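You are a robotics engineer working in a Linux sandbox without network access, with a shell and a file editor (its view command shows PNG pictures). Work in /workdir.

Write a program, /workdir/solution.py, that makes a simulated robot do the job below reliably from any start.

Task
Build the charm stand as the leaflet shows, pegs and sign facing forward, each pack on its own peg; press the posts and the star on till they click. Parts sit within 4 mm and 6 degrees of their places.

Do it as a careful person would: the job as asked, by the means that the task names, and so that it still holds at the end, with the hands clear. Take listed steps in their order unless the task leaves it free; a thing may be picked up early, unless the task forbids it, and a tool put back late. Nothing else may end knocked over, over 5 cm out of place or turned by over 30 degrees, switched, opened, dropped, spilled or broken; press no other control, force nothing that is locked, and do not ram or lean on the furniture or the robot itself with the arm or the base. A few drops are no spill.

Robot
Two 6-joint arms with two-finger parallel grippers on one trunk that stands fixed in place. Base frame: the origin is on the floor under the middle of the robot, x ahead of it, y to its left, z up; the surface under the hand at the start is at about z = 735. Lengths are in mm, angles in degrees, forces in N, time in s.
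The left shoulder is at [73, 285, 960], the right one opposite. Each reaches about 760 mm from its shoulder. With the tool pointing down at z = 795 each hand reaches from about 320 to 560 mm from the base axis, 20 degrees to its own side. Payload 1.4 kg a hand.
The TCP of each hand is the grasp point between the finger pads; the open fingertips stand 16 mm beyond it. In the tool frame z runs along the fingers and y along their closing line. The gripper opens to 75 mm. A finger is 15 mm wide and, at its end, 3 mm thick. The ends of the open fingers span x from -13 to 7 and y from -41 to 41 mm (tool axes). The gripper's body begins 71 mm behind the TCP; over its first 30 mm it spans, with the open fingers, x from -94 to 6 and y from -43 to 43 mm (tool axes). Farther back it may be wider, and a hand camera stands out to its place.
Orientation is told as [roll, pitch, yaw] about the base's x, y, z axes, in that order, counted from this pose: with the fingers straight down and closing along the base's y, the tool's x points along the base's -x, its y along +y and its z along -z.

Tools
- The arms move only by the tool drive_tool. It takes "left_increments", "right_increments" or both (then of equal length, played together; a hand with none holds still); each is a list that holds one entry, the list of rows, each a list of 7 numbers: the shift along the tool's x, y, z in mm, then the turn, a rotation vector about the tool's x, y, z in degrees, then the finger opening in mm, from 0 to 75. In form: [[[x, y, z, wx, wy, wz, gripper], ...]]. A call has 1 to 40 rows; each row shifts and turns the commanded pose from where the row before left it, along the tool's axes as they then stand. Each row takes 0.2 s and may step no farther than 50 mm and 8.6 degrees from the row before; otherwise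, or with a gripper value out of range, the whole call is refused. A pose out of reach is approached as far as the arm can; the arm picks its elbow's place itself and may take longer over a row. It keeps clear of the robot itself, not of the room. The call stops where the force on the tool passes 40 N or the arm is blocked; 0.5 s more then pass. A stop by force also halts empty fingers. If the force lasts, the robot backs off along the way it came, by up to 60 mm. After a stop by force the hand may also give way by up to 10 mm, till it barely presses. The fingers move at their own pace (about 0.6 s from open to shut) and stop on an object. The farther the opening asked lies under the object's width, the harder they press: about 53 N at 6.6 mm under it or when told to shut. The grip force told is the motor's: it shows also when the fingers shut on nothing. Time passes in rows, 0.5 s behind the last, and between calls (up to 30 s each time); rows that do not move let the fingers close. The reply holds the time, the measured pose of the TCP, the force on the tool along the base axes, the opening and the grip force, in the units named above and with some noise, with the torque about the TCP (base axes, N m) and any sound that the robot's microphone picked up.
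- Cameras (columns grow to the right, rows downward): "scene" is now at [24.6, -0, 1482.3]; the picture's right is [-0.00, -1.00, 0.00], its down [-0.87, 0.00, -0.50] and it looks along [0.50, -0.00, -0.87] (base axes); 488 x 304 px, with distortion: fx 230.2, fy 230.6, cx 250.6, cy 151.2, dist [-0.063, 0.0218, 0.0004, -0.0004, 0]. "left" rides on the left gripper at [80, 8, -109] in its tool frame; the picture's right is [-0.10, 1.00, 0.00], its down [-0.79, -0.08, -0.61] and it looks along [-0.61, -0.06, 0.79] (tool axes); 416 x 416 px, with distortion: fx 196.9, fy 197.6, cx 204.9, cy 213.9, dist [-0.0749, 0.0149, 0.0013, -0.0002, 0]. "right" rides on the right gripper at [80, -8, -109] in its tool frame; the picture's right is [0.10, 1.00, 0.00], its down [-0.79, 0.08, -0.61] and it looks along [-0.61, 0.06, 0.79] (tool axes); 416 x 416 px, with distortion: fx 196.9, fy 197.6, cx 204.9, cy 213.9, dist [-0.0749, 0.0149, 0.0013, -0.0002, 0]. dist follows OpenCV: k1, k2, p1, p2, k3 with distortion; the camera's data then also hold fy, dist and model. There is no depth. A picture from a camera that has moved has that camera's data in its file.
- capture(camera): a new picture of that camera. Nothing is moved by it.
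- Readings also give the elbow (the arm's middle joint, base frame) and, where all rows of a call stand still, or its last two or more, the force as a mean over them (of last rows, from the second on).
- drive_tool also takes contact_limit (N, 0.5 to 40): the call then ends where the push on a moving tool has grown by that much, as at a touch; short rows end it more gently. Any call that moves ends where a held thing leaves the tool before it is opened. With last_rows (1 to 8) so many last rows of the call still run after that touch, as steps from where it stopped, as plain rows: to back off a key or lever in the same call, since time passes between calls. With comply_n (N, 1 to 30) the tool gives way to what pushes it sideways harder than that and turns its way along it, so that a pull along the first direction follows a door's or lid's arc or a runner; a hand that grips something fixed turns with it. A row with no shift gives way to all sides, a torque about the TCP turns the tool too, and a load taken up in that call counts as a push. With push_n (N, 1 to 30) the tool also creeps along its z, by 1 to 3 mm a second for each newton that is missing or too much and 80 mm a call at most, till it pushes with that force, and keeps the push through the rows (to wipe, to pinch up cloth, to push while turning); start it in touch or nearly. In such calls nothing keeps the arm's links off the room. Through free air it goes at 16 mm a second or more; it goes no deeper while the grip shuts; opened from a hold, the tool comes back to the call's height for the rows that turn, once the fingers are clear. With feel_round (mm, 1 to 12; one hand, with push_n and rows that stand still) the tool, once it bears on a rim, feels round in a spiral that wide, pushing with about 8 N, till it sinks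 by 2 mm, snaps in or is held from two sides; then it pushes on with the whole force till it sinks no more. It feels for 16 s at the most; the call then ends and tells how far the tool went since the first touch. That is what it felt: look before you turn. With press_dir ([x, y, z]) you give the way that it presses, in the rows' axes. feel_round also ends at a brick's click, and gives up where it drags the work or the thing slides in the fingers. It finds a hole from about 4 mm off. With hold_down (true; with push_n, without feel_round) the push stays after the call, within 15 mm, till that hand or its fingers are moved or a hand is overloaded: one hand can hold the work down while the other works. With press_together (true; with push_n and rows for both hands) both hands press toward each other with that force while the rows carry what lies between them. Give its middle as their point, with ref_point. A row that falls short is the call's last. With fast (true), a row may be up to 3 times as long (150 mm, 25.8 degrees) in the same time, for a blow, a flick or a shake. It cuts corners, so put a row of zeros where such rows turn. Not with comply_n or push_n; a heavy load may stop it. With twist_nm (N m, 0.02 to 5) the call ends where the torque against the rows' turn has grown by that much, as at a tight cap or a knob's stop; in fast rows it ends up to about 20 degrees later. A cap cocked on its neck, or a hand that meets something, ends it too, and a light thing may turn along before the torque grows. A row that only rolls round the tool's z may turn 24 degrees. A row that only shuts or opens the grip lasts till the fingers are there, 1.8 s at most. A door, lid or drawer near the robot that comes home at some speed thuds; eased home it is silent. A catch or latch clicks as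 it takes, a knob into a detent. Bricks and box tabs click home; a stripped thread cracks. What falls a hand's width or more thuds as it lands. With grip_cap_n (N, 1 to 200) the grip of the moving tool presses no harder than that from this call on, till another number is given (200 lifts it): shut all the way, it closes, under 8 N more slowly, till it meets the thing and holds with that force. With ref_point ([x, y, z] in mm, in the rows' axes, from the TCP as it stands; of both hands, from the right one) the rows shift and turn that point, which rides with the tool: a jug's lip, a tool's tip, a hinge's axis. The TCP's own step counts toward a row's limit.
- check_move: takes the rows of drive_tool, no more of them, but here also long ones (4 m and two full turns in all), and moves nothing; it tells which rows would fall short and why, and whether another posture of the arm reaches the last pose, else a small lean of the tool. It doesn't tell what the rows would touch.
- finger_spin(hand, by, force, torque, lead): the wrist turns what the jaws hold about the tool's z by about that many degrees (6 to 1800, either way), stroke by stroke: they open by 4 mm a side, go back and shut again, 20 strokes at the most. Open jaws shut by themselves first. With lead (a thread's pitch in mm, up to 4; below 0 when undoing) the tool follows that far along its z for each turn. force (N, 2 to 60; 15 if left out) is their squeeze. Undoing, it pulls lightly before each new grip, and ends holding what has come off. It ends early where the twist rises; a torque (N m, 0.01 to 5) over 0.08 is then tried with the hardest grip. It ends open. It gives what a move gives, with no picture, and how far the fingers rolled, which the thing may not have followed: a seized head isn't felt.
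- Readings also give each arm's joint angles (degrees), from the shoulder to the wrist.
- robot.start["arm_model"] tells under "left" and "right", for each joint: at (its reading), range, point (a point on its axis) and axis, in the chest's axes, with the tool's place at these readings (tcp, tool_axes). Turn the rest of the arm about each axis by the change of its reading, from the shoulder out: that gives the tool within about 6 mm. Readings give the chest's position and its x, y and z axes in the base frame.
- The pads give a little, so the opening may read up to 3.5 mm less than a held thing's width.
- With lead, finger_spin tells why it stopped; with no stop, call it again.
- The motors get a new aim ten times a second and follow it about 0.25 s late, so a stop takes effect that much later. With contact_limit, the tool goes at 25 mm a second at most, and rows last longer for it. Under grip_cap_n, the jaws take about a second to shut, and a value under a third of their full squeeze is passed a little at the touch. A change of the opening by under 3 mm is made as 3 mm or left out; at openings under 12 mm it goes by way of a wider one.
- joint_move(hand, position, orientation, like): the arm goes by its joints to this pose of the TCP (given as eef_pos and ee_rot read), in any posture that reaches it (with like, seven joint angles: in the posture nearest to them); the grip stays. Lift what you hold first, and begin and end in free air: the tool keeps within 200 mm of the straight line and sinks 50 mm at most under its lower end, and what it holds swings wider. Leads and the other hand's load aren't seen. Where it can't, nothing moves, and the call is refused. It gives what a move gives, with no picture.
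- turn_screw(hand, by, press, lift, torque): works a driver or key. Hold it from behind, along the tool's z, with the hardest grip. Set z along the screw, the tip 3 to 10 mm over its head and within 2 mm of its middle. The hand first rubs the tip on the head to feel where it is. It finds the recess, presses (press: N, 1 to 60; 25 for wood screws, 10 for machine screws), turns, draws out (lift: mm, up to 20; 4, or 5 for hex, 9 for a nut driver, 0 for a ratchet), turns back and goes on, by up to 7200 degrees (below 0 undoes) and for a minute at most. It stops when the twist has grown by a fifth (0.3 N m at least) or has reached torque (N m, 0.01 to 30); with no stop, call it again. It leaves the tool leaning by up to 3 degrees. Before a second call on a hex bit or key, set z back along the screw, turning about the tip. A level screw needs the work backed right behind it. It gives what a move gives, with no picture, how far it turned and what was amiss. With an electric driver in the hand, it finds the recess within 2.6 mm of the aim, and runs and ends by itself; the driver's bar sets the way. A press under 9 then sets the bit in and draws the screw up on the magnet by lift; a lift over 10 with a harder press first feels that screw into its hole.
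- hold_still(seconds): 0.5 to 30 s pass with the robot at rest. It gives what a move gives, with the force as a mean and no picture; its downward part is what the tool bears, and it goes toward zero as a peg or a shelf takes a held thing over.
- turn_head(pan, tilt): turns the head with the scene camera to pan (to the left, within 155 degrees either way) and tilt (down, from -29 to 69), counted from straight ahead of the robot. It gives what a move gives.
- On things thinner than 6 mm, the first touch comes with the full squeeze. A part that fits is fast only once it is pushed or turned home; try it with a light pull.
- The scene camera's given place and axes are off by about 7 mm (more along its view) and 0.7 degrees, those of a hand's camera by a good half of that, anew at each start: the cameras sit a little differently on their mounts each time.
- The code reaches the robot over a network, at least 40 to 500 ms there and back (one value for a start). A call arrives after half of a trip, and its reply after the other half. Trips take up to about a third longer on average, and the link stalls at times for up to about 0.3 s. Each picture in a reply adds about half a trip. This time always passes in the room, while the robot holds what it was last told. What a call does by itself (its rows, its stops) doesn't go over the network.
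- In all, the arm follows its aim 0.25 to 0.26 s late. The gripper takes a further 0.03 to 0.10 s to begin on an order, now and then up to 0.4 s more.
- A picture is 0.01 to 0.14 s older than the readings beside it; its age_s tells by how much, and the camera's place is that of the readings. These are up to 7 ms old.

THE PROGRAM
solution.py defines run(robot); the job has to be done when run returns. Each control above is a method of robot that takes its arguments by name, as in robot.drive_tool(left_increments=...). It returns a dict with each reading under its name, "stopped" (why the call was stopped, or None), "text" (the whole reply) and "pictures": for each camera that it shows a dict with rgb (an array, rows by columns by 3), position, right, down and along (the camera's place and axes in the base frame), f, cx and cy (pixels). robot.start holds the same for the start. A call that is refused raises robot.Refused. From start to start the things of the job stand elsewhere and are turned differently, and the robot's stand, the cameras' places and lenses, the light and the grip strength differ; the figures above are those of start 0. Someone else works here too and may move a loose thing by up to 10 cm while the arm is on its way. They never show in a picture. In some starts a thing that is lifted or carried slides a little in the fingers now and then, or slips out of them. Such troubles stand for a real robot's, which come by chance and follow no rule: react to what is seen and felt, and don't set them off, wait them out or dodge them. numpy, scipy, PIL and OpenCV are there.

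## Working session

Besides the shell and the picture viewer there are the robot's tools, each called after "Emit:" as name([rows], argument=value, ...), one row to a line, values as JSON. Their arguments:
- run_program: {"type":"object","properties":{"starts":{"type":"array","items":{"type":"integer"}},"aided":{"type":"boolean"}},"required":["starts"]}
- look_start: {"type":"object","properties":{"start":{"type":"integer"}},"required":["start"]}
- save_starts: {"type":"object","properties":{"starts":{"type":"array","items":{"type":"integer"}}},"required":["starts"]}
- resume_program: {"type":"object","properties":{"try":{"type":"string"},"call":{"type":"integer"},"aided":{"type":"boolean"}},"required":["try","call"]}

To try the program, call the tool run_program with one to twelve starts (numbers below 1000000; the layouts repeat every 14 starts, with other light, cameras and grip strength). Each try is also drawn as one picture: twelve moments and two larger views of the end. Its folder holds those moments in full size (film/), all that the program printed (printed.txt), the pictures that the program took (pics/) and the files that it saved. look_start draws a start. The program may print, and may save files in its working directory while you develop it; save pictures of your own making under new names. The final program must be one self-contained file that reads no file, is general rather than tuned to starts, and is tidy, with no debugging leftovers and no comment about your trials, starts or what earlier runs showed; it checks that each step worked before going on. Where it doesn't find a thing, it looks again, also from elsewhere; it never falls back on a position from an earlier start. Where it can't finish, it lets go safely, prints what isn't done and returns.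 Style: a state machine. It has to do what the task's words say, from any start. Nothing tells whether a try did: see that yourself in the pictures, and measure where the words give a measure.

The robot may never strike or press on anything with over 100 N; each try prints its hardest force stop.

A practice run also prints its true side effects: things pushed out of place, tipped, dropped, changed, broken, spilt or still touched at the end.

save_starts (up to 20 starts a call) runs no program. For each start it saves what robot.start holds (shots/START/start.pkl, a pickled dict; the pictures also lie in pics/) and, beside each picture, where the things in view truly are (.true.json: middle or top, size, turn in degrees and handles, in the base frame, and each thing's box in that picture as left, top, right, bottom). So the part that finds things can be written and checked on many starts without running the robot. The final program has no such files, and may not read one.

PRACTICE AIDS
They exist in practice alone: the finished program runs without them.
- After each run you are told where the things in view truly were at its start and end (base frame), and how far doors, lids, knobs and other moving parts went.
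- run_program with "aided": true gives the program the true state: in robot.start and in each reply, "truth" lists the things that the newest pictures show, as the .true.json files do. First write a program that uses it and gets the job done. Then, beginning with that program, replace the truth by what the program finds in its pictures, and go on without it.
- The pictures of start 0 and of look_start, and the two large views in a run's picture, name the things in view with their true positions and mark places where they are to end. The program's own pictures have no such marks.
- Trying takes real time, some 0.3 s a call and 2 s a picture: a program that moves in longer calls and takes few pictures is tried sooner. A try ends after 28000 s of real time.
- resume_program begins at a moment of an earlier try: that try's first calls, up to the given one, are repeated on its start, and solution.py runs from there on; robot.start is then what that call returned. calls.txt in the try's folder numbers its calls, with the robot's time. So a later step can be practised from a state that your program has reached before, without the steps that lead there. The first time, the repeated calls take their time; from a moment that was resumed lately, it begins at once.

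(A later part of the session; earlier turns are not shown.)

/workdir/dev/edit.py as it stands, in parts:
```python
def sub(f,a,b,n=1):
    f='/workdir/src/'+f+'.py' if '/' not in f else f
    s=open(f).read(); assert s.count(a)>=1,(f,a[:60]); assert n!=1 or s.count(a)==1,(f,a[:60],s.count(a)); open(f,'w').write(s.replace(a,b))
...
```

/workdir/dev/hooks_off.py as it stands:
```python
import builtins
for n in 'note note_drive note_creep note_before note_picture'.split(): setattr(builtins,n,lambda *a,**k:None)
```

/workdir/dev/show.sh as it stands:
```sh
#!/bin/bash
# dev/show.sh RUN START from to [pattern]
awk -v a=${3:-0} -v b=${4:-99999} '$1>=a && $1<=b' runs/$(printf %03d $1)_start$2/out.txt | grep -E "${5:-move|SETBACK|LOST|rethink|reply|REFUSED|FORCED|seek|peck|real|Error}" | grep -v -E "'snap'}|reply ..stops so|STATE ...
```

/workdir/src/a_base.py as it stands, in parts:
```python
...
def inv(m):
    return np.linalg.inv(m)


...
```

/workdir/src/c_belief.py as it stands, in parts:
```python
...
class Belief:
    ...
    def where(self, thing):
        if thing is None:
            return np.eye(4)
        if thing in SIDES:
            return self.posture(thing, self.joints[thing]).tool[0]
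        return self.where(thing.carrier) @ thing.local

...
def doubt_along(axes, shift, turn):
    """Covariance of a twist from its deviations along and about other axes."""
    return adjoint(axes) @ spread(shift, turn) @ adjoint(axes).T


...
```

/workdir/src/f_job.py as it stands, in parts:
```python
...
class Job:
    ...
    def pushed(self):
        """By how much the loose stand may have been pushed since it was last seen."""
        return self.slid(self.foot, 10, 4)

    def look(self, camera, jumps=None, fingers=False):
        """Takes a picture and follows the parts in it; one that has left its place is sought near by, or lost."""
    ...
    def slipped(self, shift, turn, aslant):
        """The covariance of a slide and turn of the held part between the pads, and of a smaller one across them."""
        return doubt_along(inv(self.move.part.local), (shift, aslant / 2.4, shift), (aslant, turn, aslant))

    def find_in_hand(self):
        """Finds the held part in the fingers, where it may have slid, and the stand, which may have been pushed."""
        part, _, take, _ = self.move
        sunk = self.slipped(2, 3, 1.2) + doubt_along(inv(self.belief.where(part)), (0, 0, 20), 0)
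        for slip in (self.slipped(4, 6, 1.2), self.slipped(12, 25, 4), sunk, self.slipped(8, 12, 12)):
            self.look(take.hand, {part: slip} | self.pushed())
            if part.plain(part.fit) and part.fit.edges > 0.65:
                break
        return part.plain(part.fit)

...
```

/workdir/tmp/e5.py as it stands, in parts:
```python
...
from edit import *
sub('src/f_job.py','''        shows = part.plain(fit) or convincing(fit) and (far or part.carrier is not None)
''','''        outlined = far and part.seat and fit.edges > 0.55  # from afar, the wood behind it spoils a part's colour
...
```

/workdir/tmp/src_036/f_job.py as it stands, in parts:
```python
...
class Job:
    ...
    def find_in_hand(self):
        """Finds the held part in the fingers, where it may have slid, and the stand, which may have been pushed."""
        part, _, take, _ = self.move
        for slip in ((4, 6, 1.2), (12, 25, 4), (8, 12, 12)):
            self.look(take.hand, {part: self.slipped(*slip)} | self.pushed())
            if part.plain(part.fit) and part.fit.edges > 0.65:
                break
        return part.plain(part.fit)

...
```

```bash
cd /workdir; cat > /tmp/e8.py <<'E'
import sys;sys.path.insert(0,'dev')
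from edit import *
sub('src/f_job.py',"""        sunk = self.slipped(2, 3, 1.2) + doubt_along(inv(self.belief.where(part)), (0, 0, 20), 0)
        for slip in (self.slipped(4, 6, 1.2), self.slipped(12, 25, 4), sunk, self.slipped(8, 12, 12)):
            self.look(take.hand, {part: slip} | self.pushed())
""","""        for slip in ((4, 6, 1.2), (12, 25, 4), (8, 12, 12)):
            self.look(take.hand, {part: self.slipped(*slip)} | self.pushed())
""")
E
python3 /tmp/e8.py; python3 dev/build.py; python3 dev/calib.py 36:128 0 24 | cut -c1-170; python3 dev/calib.py 36:128 126 200 left | cut -c1-170 | awk 'NR%3==1' | head -6;  python3 dev/calib.py 36:128 560 665 left | cut -c1-170 | tail -1; W=200 dev/show.sh 36 128 6 24 "pic|jump|LOST"
```

```text
2732 lines
6 s n0 e0 [ 0.  0.  0.] 
6 s n14 e75 [ -3. -15.   0.] 
8 l n13 e78 [ -3. -12.  -0.] off[ 0.1 -0.2 -1. -0.1 -1.9 2.2] flex[-0.1 -0. ] base[-4. -1.4 2. -0.2 0.2] mount[-1.2 0.5 -0.7 0. -0.1 -0. ]
10 l n10 e73 [ -4. -10.  -0.] off[-0.3 -0.3 -0.3 -0.5 -2.5 1.9] flex[-0. -0.4] base[-6. -0.8 3.6 -0.2 -0.4] mount[-1.1 1.8 1.6 -0.1 -0.  0. ]
12 l n13 e72 [ -1. -10.  -0.] off[-0.5 -0.1 -0.3 -0.1 -3.1 1.8] flex[-0. -0.2] base[-1.9 -1.3 2.4 -0. -0.9] mount[-0.9 1.1 0.8 -0.2 0.  0.1]
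14 l n4 e88 [-1. -8.  0.] off[-0.5 0.5 -0.5 -0.2 -3.3 1.6] flex[ 0.1 0.7] base[-5.7 -0.3 7.4 -0.1 -0.9] mount[ 0.5 -0.  4.8 -0.1 0.1 0.1]
17 r n12 e86 [ -6. -10.   0.] off[ 0.4 -0.3 -0.2 -2.  1.8 -1.2] flex[-0.1 0.2] base[-21.6 -1.7  0.6 -0.1 -0.5] mount[-0.8 -0.  2.4 -0.1 -0.1 -0. ]
19 r n13 e86 [ -5. -10.   0.] off[-0.2 -0.3 0.4 -3.1 1.5 -2.3] flex[-0.3 0.5] base[-20.2 -1.2  0.8 -0.2 -0. ] mount[ 1.  1.3 -2.1 -0. -0.1 -0.2]
21 r n14 e84 [-3. -9. -0.] off[-0. -0.3 0.4 -3.2 1.4 -2.5] flex[-0.2 0.5] base[-16.4 -1.8  1.5 -0.2 -0. ] mount[ 1.6 -0.4 -2.8 0.1 -0.1 -0.2]
23 r n12 e88 [-4. -8.  0.] off[ 0. -0.2 0.8 -3.6 1.5 -2.2] flex[-0.3 0.7] base[-16.5 -2.8  2.5 -0.  -0.6] mount[ 2.6 -1.2 -0.7 0.2 -0. -0.1]
24 s n10 e77 [-4. -8. -0.] 
135 l n8 e79 [-3. -8.  0.] off[-0.7 0.3 -0.2 -0.5 -3.4 1.8] flex[ 0.2 0.7] base[-6.3 -1.6 7.1 0.3 -0.7] mount[ 0.2 0.5 3.3 -0.2 0.1 0. ]
152 l n7 e47 [-3. -8.  0.] off[-0.6 0.3 -0.1 -0.5 -3.4 1.8] flex[ 0.2 0.8] base[-5.8 -1.4 7.  0.2 -0.9] mount[-0.  0.4 3.4 -0.1 0.1 0. ]
176 l n6 e82 [-3. -9.  0.] off[-0.7 0.2 0.2 -0.7 -3.3 1.7] flex[ 0.3 0.8] base[-4.8 -1.8 7.4 0.1 -1. ] mount[-0.6 0.3 3.3 -0.1 0.1 -0.1]
194 l n6 e83 [-3. -9.  0.] off[-0.7 0.2 0.3 -0.7 -3.2 1.6] flex[ 0.3 0.9] base[-4.7 -1.9 7.5 0.1 -1. ] mount[-0.6 0.3 3.2 -0.1 0.2 -0.1]
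664 l n15 e85 [-3. -7.  1.] off[-0.6 -0.4 0.3 -0.3 -3.3 1.5] flex[ 0.1 0.7] base[-2.5 -2.1 2.  0.1 -0.9] mount[-0.9 3.4 1.  0.  0.2 -0.1]
6 pic scene 
6 pic scene foot:91/100/100
8 pic L foot:90/100/99 red:68/29/40!
10 pic L foot:91/100/94
12 pic L foot:83/100/64 gree:56/1/81! post:51/17/82!
14 pic L foot:91/100/39
17 pic R foot:94/100/99
19 jump post [2.8 3.7 0 ] [0 -0 33] 0.56 0.80
19 pic R foot:91/100/93
21 pic R foot:81/99/74
23 pic R foot:94/100/50
24 pic scene *foot:89/100/100
```

```bash
cd /workdir; W=130 dev/show.sh 36 128 116 160 "run|SETBACK|move|closed"; python3 dev/replay.py 36:128 "[112,125,139]" 1.5 3
```

```text
117 SETBACK the L hand meets something
119 move rail rail0@0 <L w22 at[363 268 755] p22 y-106 c0.6> <L w22 at[451 -37 839] p22 y-90 c0.5>
122 move rail rail0@0 <L w22 at[360 261 755] p22 y-106 c0.4> <L w22 at[451 -36 839] p22 y-90 c0.4>
125 run 52.27 [0.6 0.2 -0.1] [0.3 -0.4 -0.6] -0.80
126 run 9.49 [-1.6 -0 0.1] [0.2 0.4 0.7] 0.90
128 run 3.35 [0.5 0.4 -0.2] [0.1 0.2 1 ] 12.60
130 SETBACK the L hand meets something
132 move rail rail0@0 <L w22 at[518 321 755] p29 y-92 c1.5> <L w22 at[451 31 839] p30 y-90 c0.3>
137 run 54.50 [0.7 -0.2 0.1] [-0.4 0.1 0.5] -0.30
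138 run 9.95 [-1 -0.3 0.2] [-0.3 0.1 -0.1] 0.90
139 run 3.01 [0.7 0.1 -0.1] [-0.3 -0 -0.1] 10.90
141 run 2.85 [-0.5 0.2 -0.1] [-0.3 0 -0.4] 10.60
143 run 2.51 [-0.2 0.4 -0.1] [-0.2 0.1 -0.4] 14.40
145 run 2.08 [-0.1 -0 0 ] [-0.2 0.1 -0.5] 15.20
147 SETBACK the L hand meets something
149 move rail rail0@0 <L w22 at[518 321 755] p15 y-92 c1.5> <L w22 at[452 28 840] p14 y-90 c0.5>
152 run 52.22 [2 0.6 -0.1] [0.5 -0.8 0.1] -1.60
153 run 13.54 [-2.3 0.4 -0.1] [-0.2 0.7 0.2] 0.70
154 run 7.09 [0.2 -0.6 0.1] [-0.1 0.2 0.1] 0.70
155 run 2.91 [1.3 -0.7 0.1] [-0.1 0 -0 ] 5.20
157 run 2.39 [0.6 -0.1 0 ] [-0.3 0 -0.1] 8.40
159 run 2.06 [0.1 -0.2 0 ] [-0.4 -0.1 -0.2] 10.50
```

View /workdir/tmp/a.png

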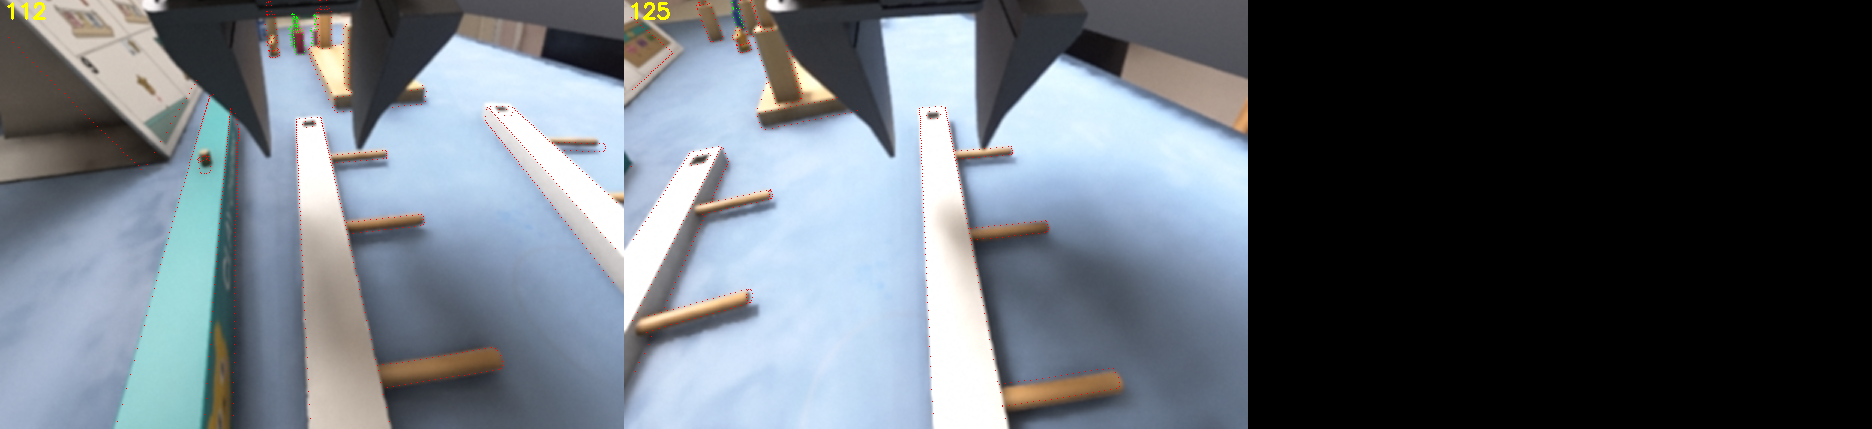

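```bash
cd /workdir; wc -l src/*.py solution.py
```

```text
   371 src/a_base.py
   294 src/b_vision.py
   491 src/c_belief.py
   202 src/d_motion.py
   405 src/e_plan.py
   894 src/f_job.py
  2731 solution.py
  5388 total
```

```bash
cd /workdir; cat src/a_base.py
```

```text
"""Builds the charm stand: posts, rails, packs, sign and star, in the leaflet's order.

A Kalman filter holds the errors of the arms and cameras and the pose of every part. It is fed by
fitting the parts' edges to each picture. Grips and paths are planned against that belief, and a
state machine takes each part through pick, seat and check.

Lengths are in mm and angles in degrees; a twist is a shift and a rotation vector in radians.
A part's frame has its origin under its middle, x to its back, y to the robot's left and z up.
"""
import itertools
from collections import Counter, namedtuple

import cv2
import numpy as np
from scipy.linalg import block_diag
from scipy.spatial import ConvexHull
from scipy.spatial.transform import Rotation

TABLE = 735.0
DEG = np.pi / 180
X, Y, Z = np.eye(3)


# ---------------------------------------------------------------- geometry

def pose(shift=(0, 0, 0), turn=(0, 0, 0)):
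    """Pose from a shift and a rotation vector in degrees."""
    m = np.eye(4)
    m[:3, :3] = cv2.Rodrigues(np.asarray(turn, float) * DEG)[0]
    m[:3, 3] = shift
    return m


def frame(x, y, z, origin=(0, 0, 0)):
    m = np.eye(4)
    m[:3] = np.array([x, y, z, origin], float).T
    return m


def inv(m):
    return np.linalg.inv(m)


def place(m, points):
    """Points under one pose or a stack of poses."""
    points = np.asarray(points, float)
    shift = m[..., :3, 3] if points.ndim == 1 else m[..., None, :3, 3]
    return points @ np.swapaxes(m[..., :3, :3], -1, -2) + shift


def unit(v):
    return v / np.maximum(np.linalg.norm(v, axis=-1, keepdims=True), 1e-9)


def twisted(m, twist):
    return m @ pose(twist[:3], twist[3:] / DEG)


def twist_between(a, b):
    d = inv(a) @ b
    return np.r_[d[:3, 3], Rotation.from_matrix(d[:3, :3]).as_rotvec()]


def apart(a, b):
    """Distance and angle between two poses."""
    twist = twist_between(a, b)
    return np.linalg.norm(twist[:3]), np.linalg.norm(twist[3:]) / DEG


def line(a, b, step=10.0):
    """Poses on the straight way from a to b, both included."""
    twist = twist_between(a, b)
    count = int(max(np.linalg.norm(twist[:3]), 150 * np.linalg.norm(twist[3:])) / step) + 2
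    return np.array([twisted(a, twist * t) for t in np.linspace(0, 1, count)])


def adjoint(m):
    r = m[:3, :3]
    return np.block([[r, np.cross(m[:3, 3], r.T).T], [np.zeros((3, 3)), r]])


def spread(shift, turn):
    """Covariance of a twist from its standard deviations in mm and degrees."""
    return np.diag(np.r_[np.ones(3) * shift, np.ones(3) * turn * DEG] ** 2)


def yaw_of(m):
    return np.arctan2(m[1, 0] - m[0, 1], m[0, 0] + m[1, 1]) / DEG


def turns_about(axis, angles):
    return Rotation.from_rotvec(np.outer(angles, axis) * DEG).as_matrix()


# ---------------------------------------------------------------- arm kinematics

SIDES = {'left': 1, 'right': -1}
JOINT_LOW = np.array([-148, -88, 14, -88, 2, -118.0])
JOINT_HIGH = np.array([173, 118, 175, 88, 178, 118.0])
JOINT_ZERO = np.array([0, 0, 90, 0, 90, 0.0])
LINK_MASSES = [(1.24, (80, 0, 1092)), (0.85, (200, 0, 1278)), (0.46, (385, 0, 1290)),
               (0.35, (410, 0, 1288)), (0.65, (485, 0, 1280))]
FINGERS_DOWN = frame(-X, Y, -Z)

Posture = namedtuple('Posture', 'tool points axes weight')


def other_hand(hand):
    return 'right' if hand == 'left' else 'left'


def refined(waypoints):
    """The same way through the joints' space, in steps of two degrees at the most."""
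    return np.vstack([waypoints[:1]] + [np.linspace(a, b, int(abs(b - a).max() / 2) + 2)[1:]
                                        for a, b in zip(waypoints, waypoints[1:])])


def forward(hand, joints):
    """Tool pose, joint axes and gravity torques (N m) for rows of joint angles."""
    side = SIDES[hand]
    joints = np.atleast_2d(joints)
    across = 300 * side * Y
    pivots = np.array([(60, 0, 919), (80, 0, 960), (80, 0, 1224), (325, 0, 1284), (399, 0, 1284),
                       (434, 0, 1284)]) + across
    link = np.tile(np.eye(4), (len(joints), 1, 1))
    points, axes, links = [], [], []
    for pivot, axis, angles in zip(pivots, (-side * Z, Y, Y, Y, side * Z, -side * X), (joints - JOINT_ZERO).T):
        points.append(place(link, pivot))
        axes.append(link[:, :3, :3] @ axis)
        step = np.tile(np.eye(4), (len(joints), 1, 1))
        step[:, :3, :3] = turns_about(axis, angles)
        step[:, :3, 3] = pivot - step[:, :3, :3] @ pivot
        link = link @ step
        links.append(link)
    points, axes = np.stack(points, 1), np.stack(axes, 1)
    weight = np.zeros((len(joints), 6))
    for i, (mass, centre) in enumerate(LINK_MASSES, 2):
        lever = place(links[i - 1], centre + across)[:, None] - points[:, :i]
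        weight[:, :i] += (np.cross(lever, -9.81e-3 * mass * Z) * axes[:, :i]).sum(2)
    return Posture(link @ frame(-Z, Y, X, np.array([565.3, 0, 1240]) + across), points, axes, weight)


def inverse(hand, tools):
    """Joint angles for a stack of tool poses; the elbow is straight where a pose is out of reach."""
    side = SIDES[hand]
    tools = np.reshape(tools, (-1, 4, 4))
    x, z = tools[:, :3, 0], tools[:, :3, 2]
    wrist = tools[:, :3, 3] - 166.3 * z - 44 * x - (60, 300 * side, 960)
    azimuth = np.arctan2(wrist[:, 1], wrist[:, 0])
    out = np.c_[np.cos(azimuth), np.sin(azimuth), 0 * azimuth]
    left = np.cross(Z, out)
    swing = np.arcsin(np.clip((z * left).sum(1), -1, 1))
    pitch = np.arctan2(-z[:, 2], (z * out).sum(1))
    under = -out * np.sin(pitch)[:, None] - Z * np.cos(pitch)[:, None]
    roll = np.arctan2((x * np.cross(z, under)).sum(1), (x * under).sum(1))
    ahead = np.hypot(wrist[:, 0], wrist[:, 1]) - 20 - 74 * np.cos(pitch)
    above = wrist[:, 2] + 74 * np.sin(pitch)
    upper, fore = 264.0, np.hypot(245, 60)
    bend = np.arccos(np.clip((ahead ** 2 + above ** 2 - upper ** 2 - fore ** 2) / (2 * upper * fore), -1, 1))
    shoulder = np.arctan2(ahead, above) - np.arctan2(fore * np.sin(bend), upper + fore * np.cos(bend))
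    elbow = bend + np.arctan2(60, 245)
    flex = (pitch - shoulder - elbow + 1.5 * np.pi) % (2 * np.pi) - np.pi
    return np.c_[-side * azimuth, shoulder, elbow, flex, np.pi / 2 + side * swing, -side * roll] / DEG


def joint_room(joints):
    """Degrees left to the nearest joint limit; a nearly straight elbow counts as one."""
    room = np.minimum(joints - JOINT_LOW, JOINT_HIGH - joints)
    room[..., 2] = np.minimum(room[..., 2], (joints[..., 2] - JOINT_LOW[2] - 8) / 2)
    return room.min(-1)


# ---------------------------------------------------------------- bodies

FRONT = frame(-Y, Z, -X)
MOST_PLANES = 14


def rectangle(a, b, x=0.0, y=0.0):
    return np.array([(-a, -b), (a, -b), (a, b), (-a, b)]) / 2 + (x, y)


def circle(radius, count=12):
    angles = np.arange(count) * 2 * np.pi / count
    return np.c_[np.cos(angles), np.sin(angles)] * radius * 1.017


def at_height(outline, z):
    return np.c_[outline, np.full(len(outline), z)]


class Body:
    """Convex pieces, with the edges and the spots of colour that a camera can find on them."""

    def __init__(self):
        self.pieces, self.corners, self.rims, self.edges, self.spots = [], [], [], [], []

    def edge(self, a, b, normal, other_normal, rounded=False):
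        self.edges.append(np.r_[a, b, normal, other_normal, rounded])

    def loft(self, low, high):
        """A convex piece between two outlines with as many corners each."""
        corners = np.r_[low, high]
        planes = np.unique(ConvexHull(corners).equations.round(4), axis=0)
        self.pieces.append(np.resize(planes, (MOST_PLANES, 4)))
        self.corners.append(corners)
        for a, b in zip(np.r_[low, high, low], np.r_[np.roll(low, 1, 0), np.roll(high, 1, 0), high]):
            self.rims.append(np.linspace(a, b, int(np.linalg.norm(b - a) / 6) + 2))
        return self

    def block(self, outline, low, high, where=np.eye(4)):
        return self.loft(place(where, at_height(outline, low)), place(where, at_height(outline, high)))

    def prism(self, outline, low, high, where=np.eye(4), rounded=False, based=True, cuts=None):
        """A piece whose edges show; `based` tells whether those round its base do, and `cuts` are its convex parts."""
        outline = np.array(outline, float)
        sides = np.roll(outline, -1, 0) - outline
        normals = unit(at_height(sides[:, ::-1] * (1, -1), 0)) @ where[:3, :3].T
        bottom, top = place(where, at_height(outline, low)), place(where, at_height(outline, high))
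        for i, normal in enumerate(normals):
            j = (i + 1) % len(outline)
            if based:
                self.edge(bottom[i], bottom[j], normal, -where[:3, 2])
            self.edge(top[i], top[j], normal, where[:3, 2])
            self.edge(bottom[i], top[i], normal, normals[i - 1], rounded)
        for corners in cuts or [range(len(outline))]:
            self.block(outline[list(corners)], low, high, where)
        return self

    def outline(self, outline, where):
        """The border of a label or a hole in a face."""
        corners = place(where, at_height(outline, 0))
        for a, b in zip(corners, np.roll(corners, 1, 0)):
            self.edge(a, b, where[:3, 2], where[:3, 2])
        return self

    def colour(self, xs, ys, zs):
        """A grid of points inside the body that show its colour from any side."""
        self.spots += list(itertools.product(xs, ys, zs))
        return self

    def done(self):
        self.pieces, self.edges, self.spots = np.array(self.pieces), np.array(self.edges), np.array(self.spots, float)
        self.rims = np.unique(np.vstack(self.rims).round(2), axis=0)
        self.centre = (self.rims.min(0) + self.rims.max(0)) / 2
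        points = np.random.default_rng(0).uniform(self.rims.min(0), self.rims.max(0), (400, 3))
        self.filling = points[self.distance(points) < 0][:50]
        self.radius = np.linalg.norm(self.rims - self.centre, axis=1).max()
        return self

    def resting(self, turn):
        """The pose in which it lies on a level top when turned over like that."""
        return pose(-place(pose(turn=turn), self.rims)[:, 2].min() * Z, turn)

    def distance(self, points):
        """How far points in the body's frame lie outside it (at least)."""
        return (np.tensordot(points, self.pieces[..., :3], (-1, -1)) + self.pieces[..., 3]).max(-1).min(-1)


def joined(members):
    """One body from bodies and their poses; the first gives the spots."""
    whole = Body()
    for body, at in members:
        whole.pieces += list(body.pieces @ inv(at))
        whole.corners += [place(at, corners) for corners in body.corners]
        whole.rims.append(place(at, body.rims))
        a, b, normal, other_normal, rounded = np.split(body.edges, [3, 6, 9, 12], 1)
        turn = at[:3, :3].T
        whole.edges += list(np.c_[place(at, a), place(at, b), normal @ turn, other_normal @ turn, rounded])
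    whole.spots = list(place(members[0][1], members[0][0].spots))
    return whole.done()


FOOT_TOP, STUD_BACK, STUD_APART = 18.0, 22.0, 112.0
POST_SHOULDER, POST_TOP, RAIL_TOP, SIGN_TOP = 66.0, 94.0, 14.0, 36.0
PEG_APART, PEG_HEIGHT, PEG_TIP, PEG_RADIUS = 66.0, 7.0, -53.0, 2.9
HOLE_TOP = 61.2


def foot_body():
    body = Body().prism(rectangle(98.7, 259), 0, 17.3).colour((-35, 0, 35), np.linspace(-115, 115, 7), [12])
    for side in (-1, 1):
        body.prism(rectangle(10, 10, STUD_BACK, side * STUD_APART), 17.3, 30.8)
    return body.done()


def post_body():
    body = Body().prism(rectangle(21.8, 21.8), 0, 65.8).prism(rectangle(10, 10), 65.8, 92.5)
    return body.colour((-5, 5), (-5, 5), (8, 24, 42, 58)).colour([0], [0], (74, 86)).done()


def rail_body():
    body = Body().prism(rectangle(22, 250), 0, RAIL_TOP).colour((-3, 3), np.linspace(-94, 94, 9), [10])
    for side in (-1, 1):
        body.outline(rectangle(11.4, 11.4, 0, side * STUD_APART), pose(RAIL_TOP * Z))
        body.outline(rectangle(11.4, 11.4, 0, side * STUD_APART), pose(turn=180 * X))
    for y in (-PEG_APART, 0, PEG_APART):
        body.prism(circle(PEG_RADIUS), 11, -PEG_TIP, pose((0, y, PEG_HEIGHT)) @ FRONT, rounded=True, based=False)
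    return body.done()


def sign_body():
    body = Body().prism(rectangle(20, 250), 0, SIGN_TOP).prism(circle(2.7), SIGN_TOP, 43.7, rounded=True)
    return body.colour([0], np.linspace(-115, 115, 9), (6, 31)).done()


def pack_body():
    tab = [(-20, 42), (20, 42), (20, 61), (15, 66), (-15, 66), (-20, 61)]
    hole = [(-5.7, 48), (5.7, 48), (8.7, 52.5), (0, HOLE_TOP), (-8.7, 52.5)]
    body = Body().prism(rectangle(18, 40), 0, 42).prism(tab, -1.3, 1.3, FRONT)
    for face in (np.eye(4), pose(turn=180 * Z)):
        body.outline(rectangle(34, 34, 0, 21.2), face @ pose(-9 * X) @ FRONT)
        body.outline(hole, face @ pose(-1.3 * X) @ FRONT)
    return body.colour([0], (-14, 14), (46, 53, 60)).colour((-5, 5), (-12, 0, 12), [41]).colour([0], [0], [21]).done()


def star_body():
    angles = np.pi / 2 + np.arange(10) * np.pi / 5
    star = np.c_[np.cos(angles), np.sin(angles)] * np.tile([17, 9.2], 5)[:, None] + (0, 21.5)
    points = [(tip - 5, tip - 1, tip, tip + 1) for tip in range(0, 10, 2)]
    body = Body().prism(circle(10), 0, 11.7, rounded=True).prism(star, -4, 4, FRONT, cuts=points)
    return body.colour([0], (-6, 0, 6), (5, 16, 24)).colour([0], [0], [31]).done()


def leaflet_body():
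    sheet = pose(turn=27 * Y) @ FRONT
    body = Body().outline(rectangle(420, 297, 0, 148.5), sheet)
    body.block([(0, 0), (193, 0), (135, 264.6)], -210, 210, frame(X, Z, -Y))
    body.spots = list(place(sheet, [(u, v, 0) for u in np.linspace(-195, 195, 7) for v in np.linspace(15, 280, 6)]))
    return body.done()


BODIES = {'foot': foot_body(), 'post': post_body(), 'rail': rail_body(), 'sign': sign_body(),
          'pack': pack_body(), 'star': star_body(), 'leaflet': leaflet_body()}
TOPPLES = {'post': [90 * Y], 'pack': [90 * Y, 90 * X], 'rail': [90 * Y], 'sign': [90 * Y, -90 * Y],
           'star': [103 * Y, 77 * X, 90 * Y]}
PLATFORM = Body().block(rectangle(120, 880, 108), TABLE, 852).done()
# What the robot keeps each hand out of, going by its readings.
TRUNKS = {hand: Body().block(rectangle(136, 896, 108), TABLE, 860)
          .block(circle(70) + (60, 300 * side), 860, 1080).done() for hand, side in SIDES.items()}

CAMERA_MOUNTS = {'left': pose((80.4, 7.8, -109.3), (-28.45, -31.39, 91.76)),
                 'right': pose((80.3, -7.8, -109.6), (-30.56, -27.74, 81.1))}
FINGER_OUTLINES = [[(6.4, 2.6, 16.0), (6.6, 7.4, -12.3), (6.8, 23.7, -51.8)],
                   [(-3.8, -0.05, 16.1), (-17.2, -0.2, 0.4), (-62.3, 3.1, -48.0)]]
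FINGER_SECTIONS = [(16, -3.8, 2.6), (-12.3, -29, 7.4), (-52, -66, 24), (-71, -90, 28)]
GRIPPERS = {}


def gripper_body(hand, opening):
    """Fingers, housing, wrist and camera in the tool's frame."""
    key = hand, round(opening)
    if key not in GRIPPERS:
        body = Body()
        for side in (-1, 1):
            def outward(points):
                return (np.array(points, float) + key[1] / 2 * Y) * (1, side, 1)

            sections = [outward([(6.5, 0, z), (6.5, thick, z), (back, thick, z), (back, 0, z)])
                        for z, back, thick in FINGER_SECTIONS]
            for low, high in zip(sections, sections[1:]):
                body.loft(low, high)
            for outline in map(outward, FINGER_OUTLINES):
                for a, b in zip(outline, outline[1:]):
                    body.edge(a + 0.1 * (b - a), b - 0.1 * (b - a), X, -X)
        body.block(rectangle(101, 88, -44), -103, -69)
        body.block(circle(36, 8) - (44, 0), -225, -103)
        body.block(rectangle(26, 26), -24, -0.5, CAMERA_MOUNTS[hand])
        body.block(rectangle(100, 20, 35, 4 * SIDES[hand]), -130, -110)
        GRIPPERS[key] = body.done()
    return GRIPPERS[key]
```

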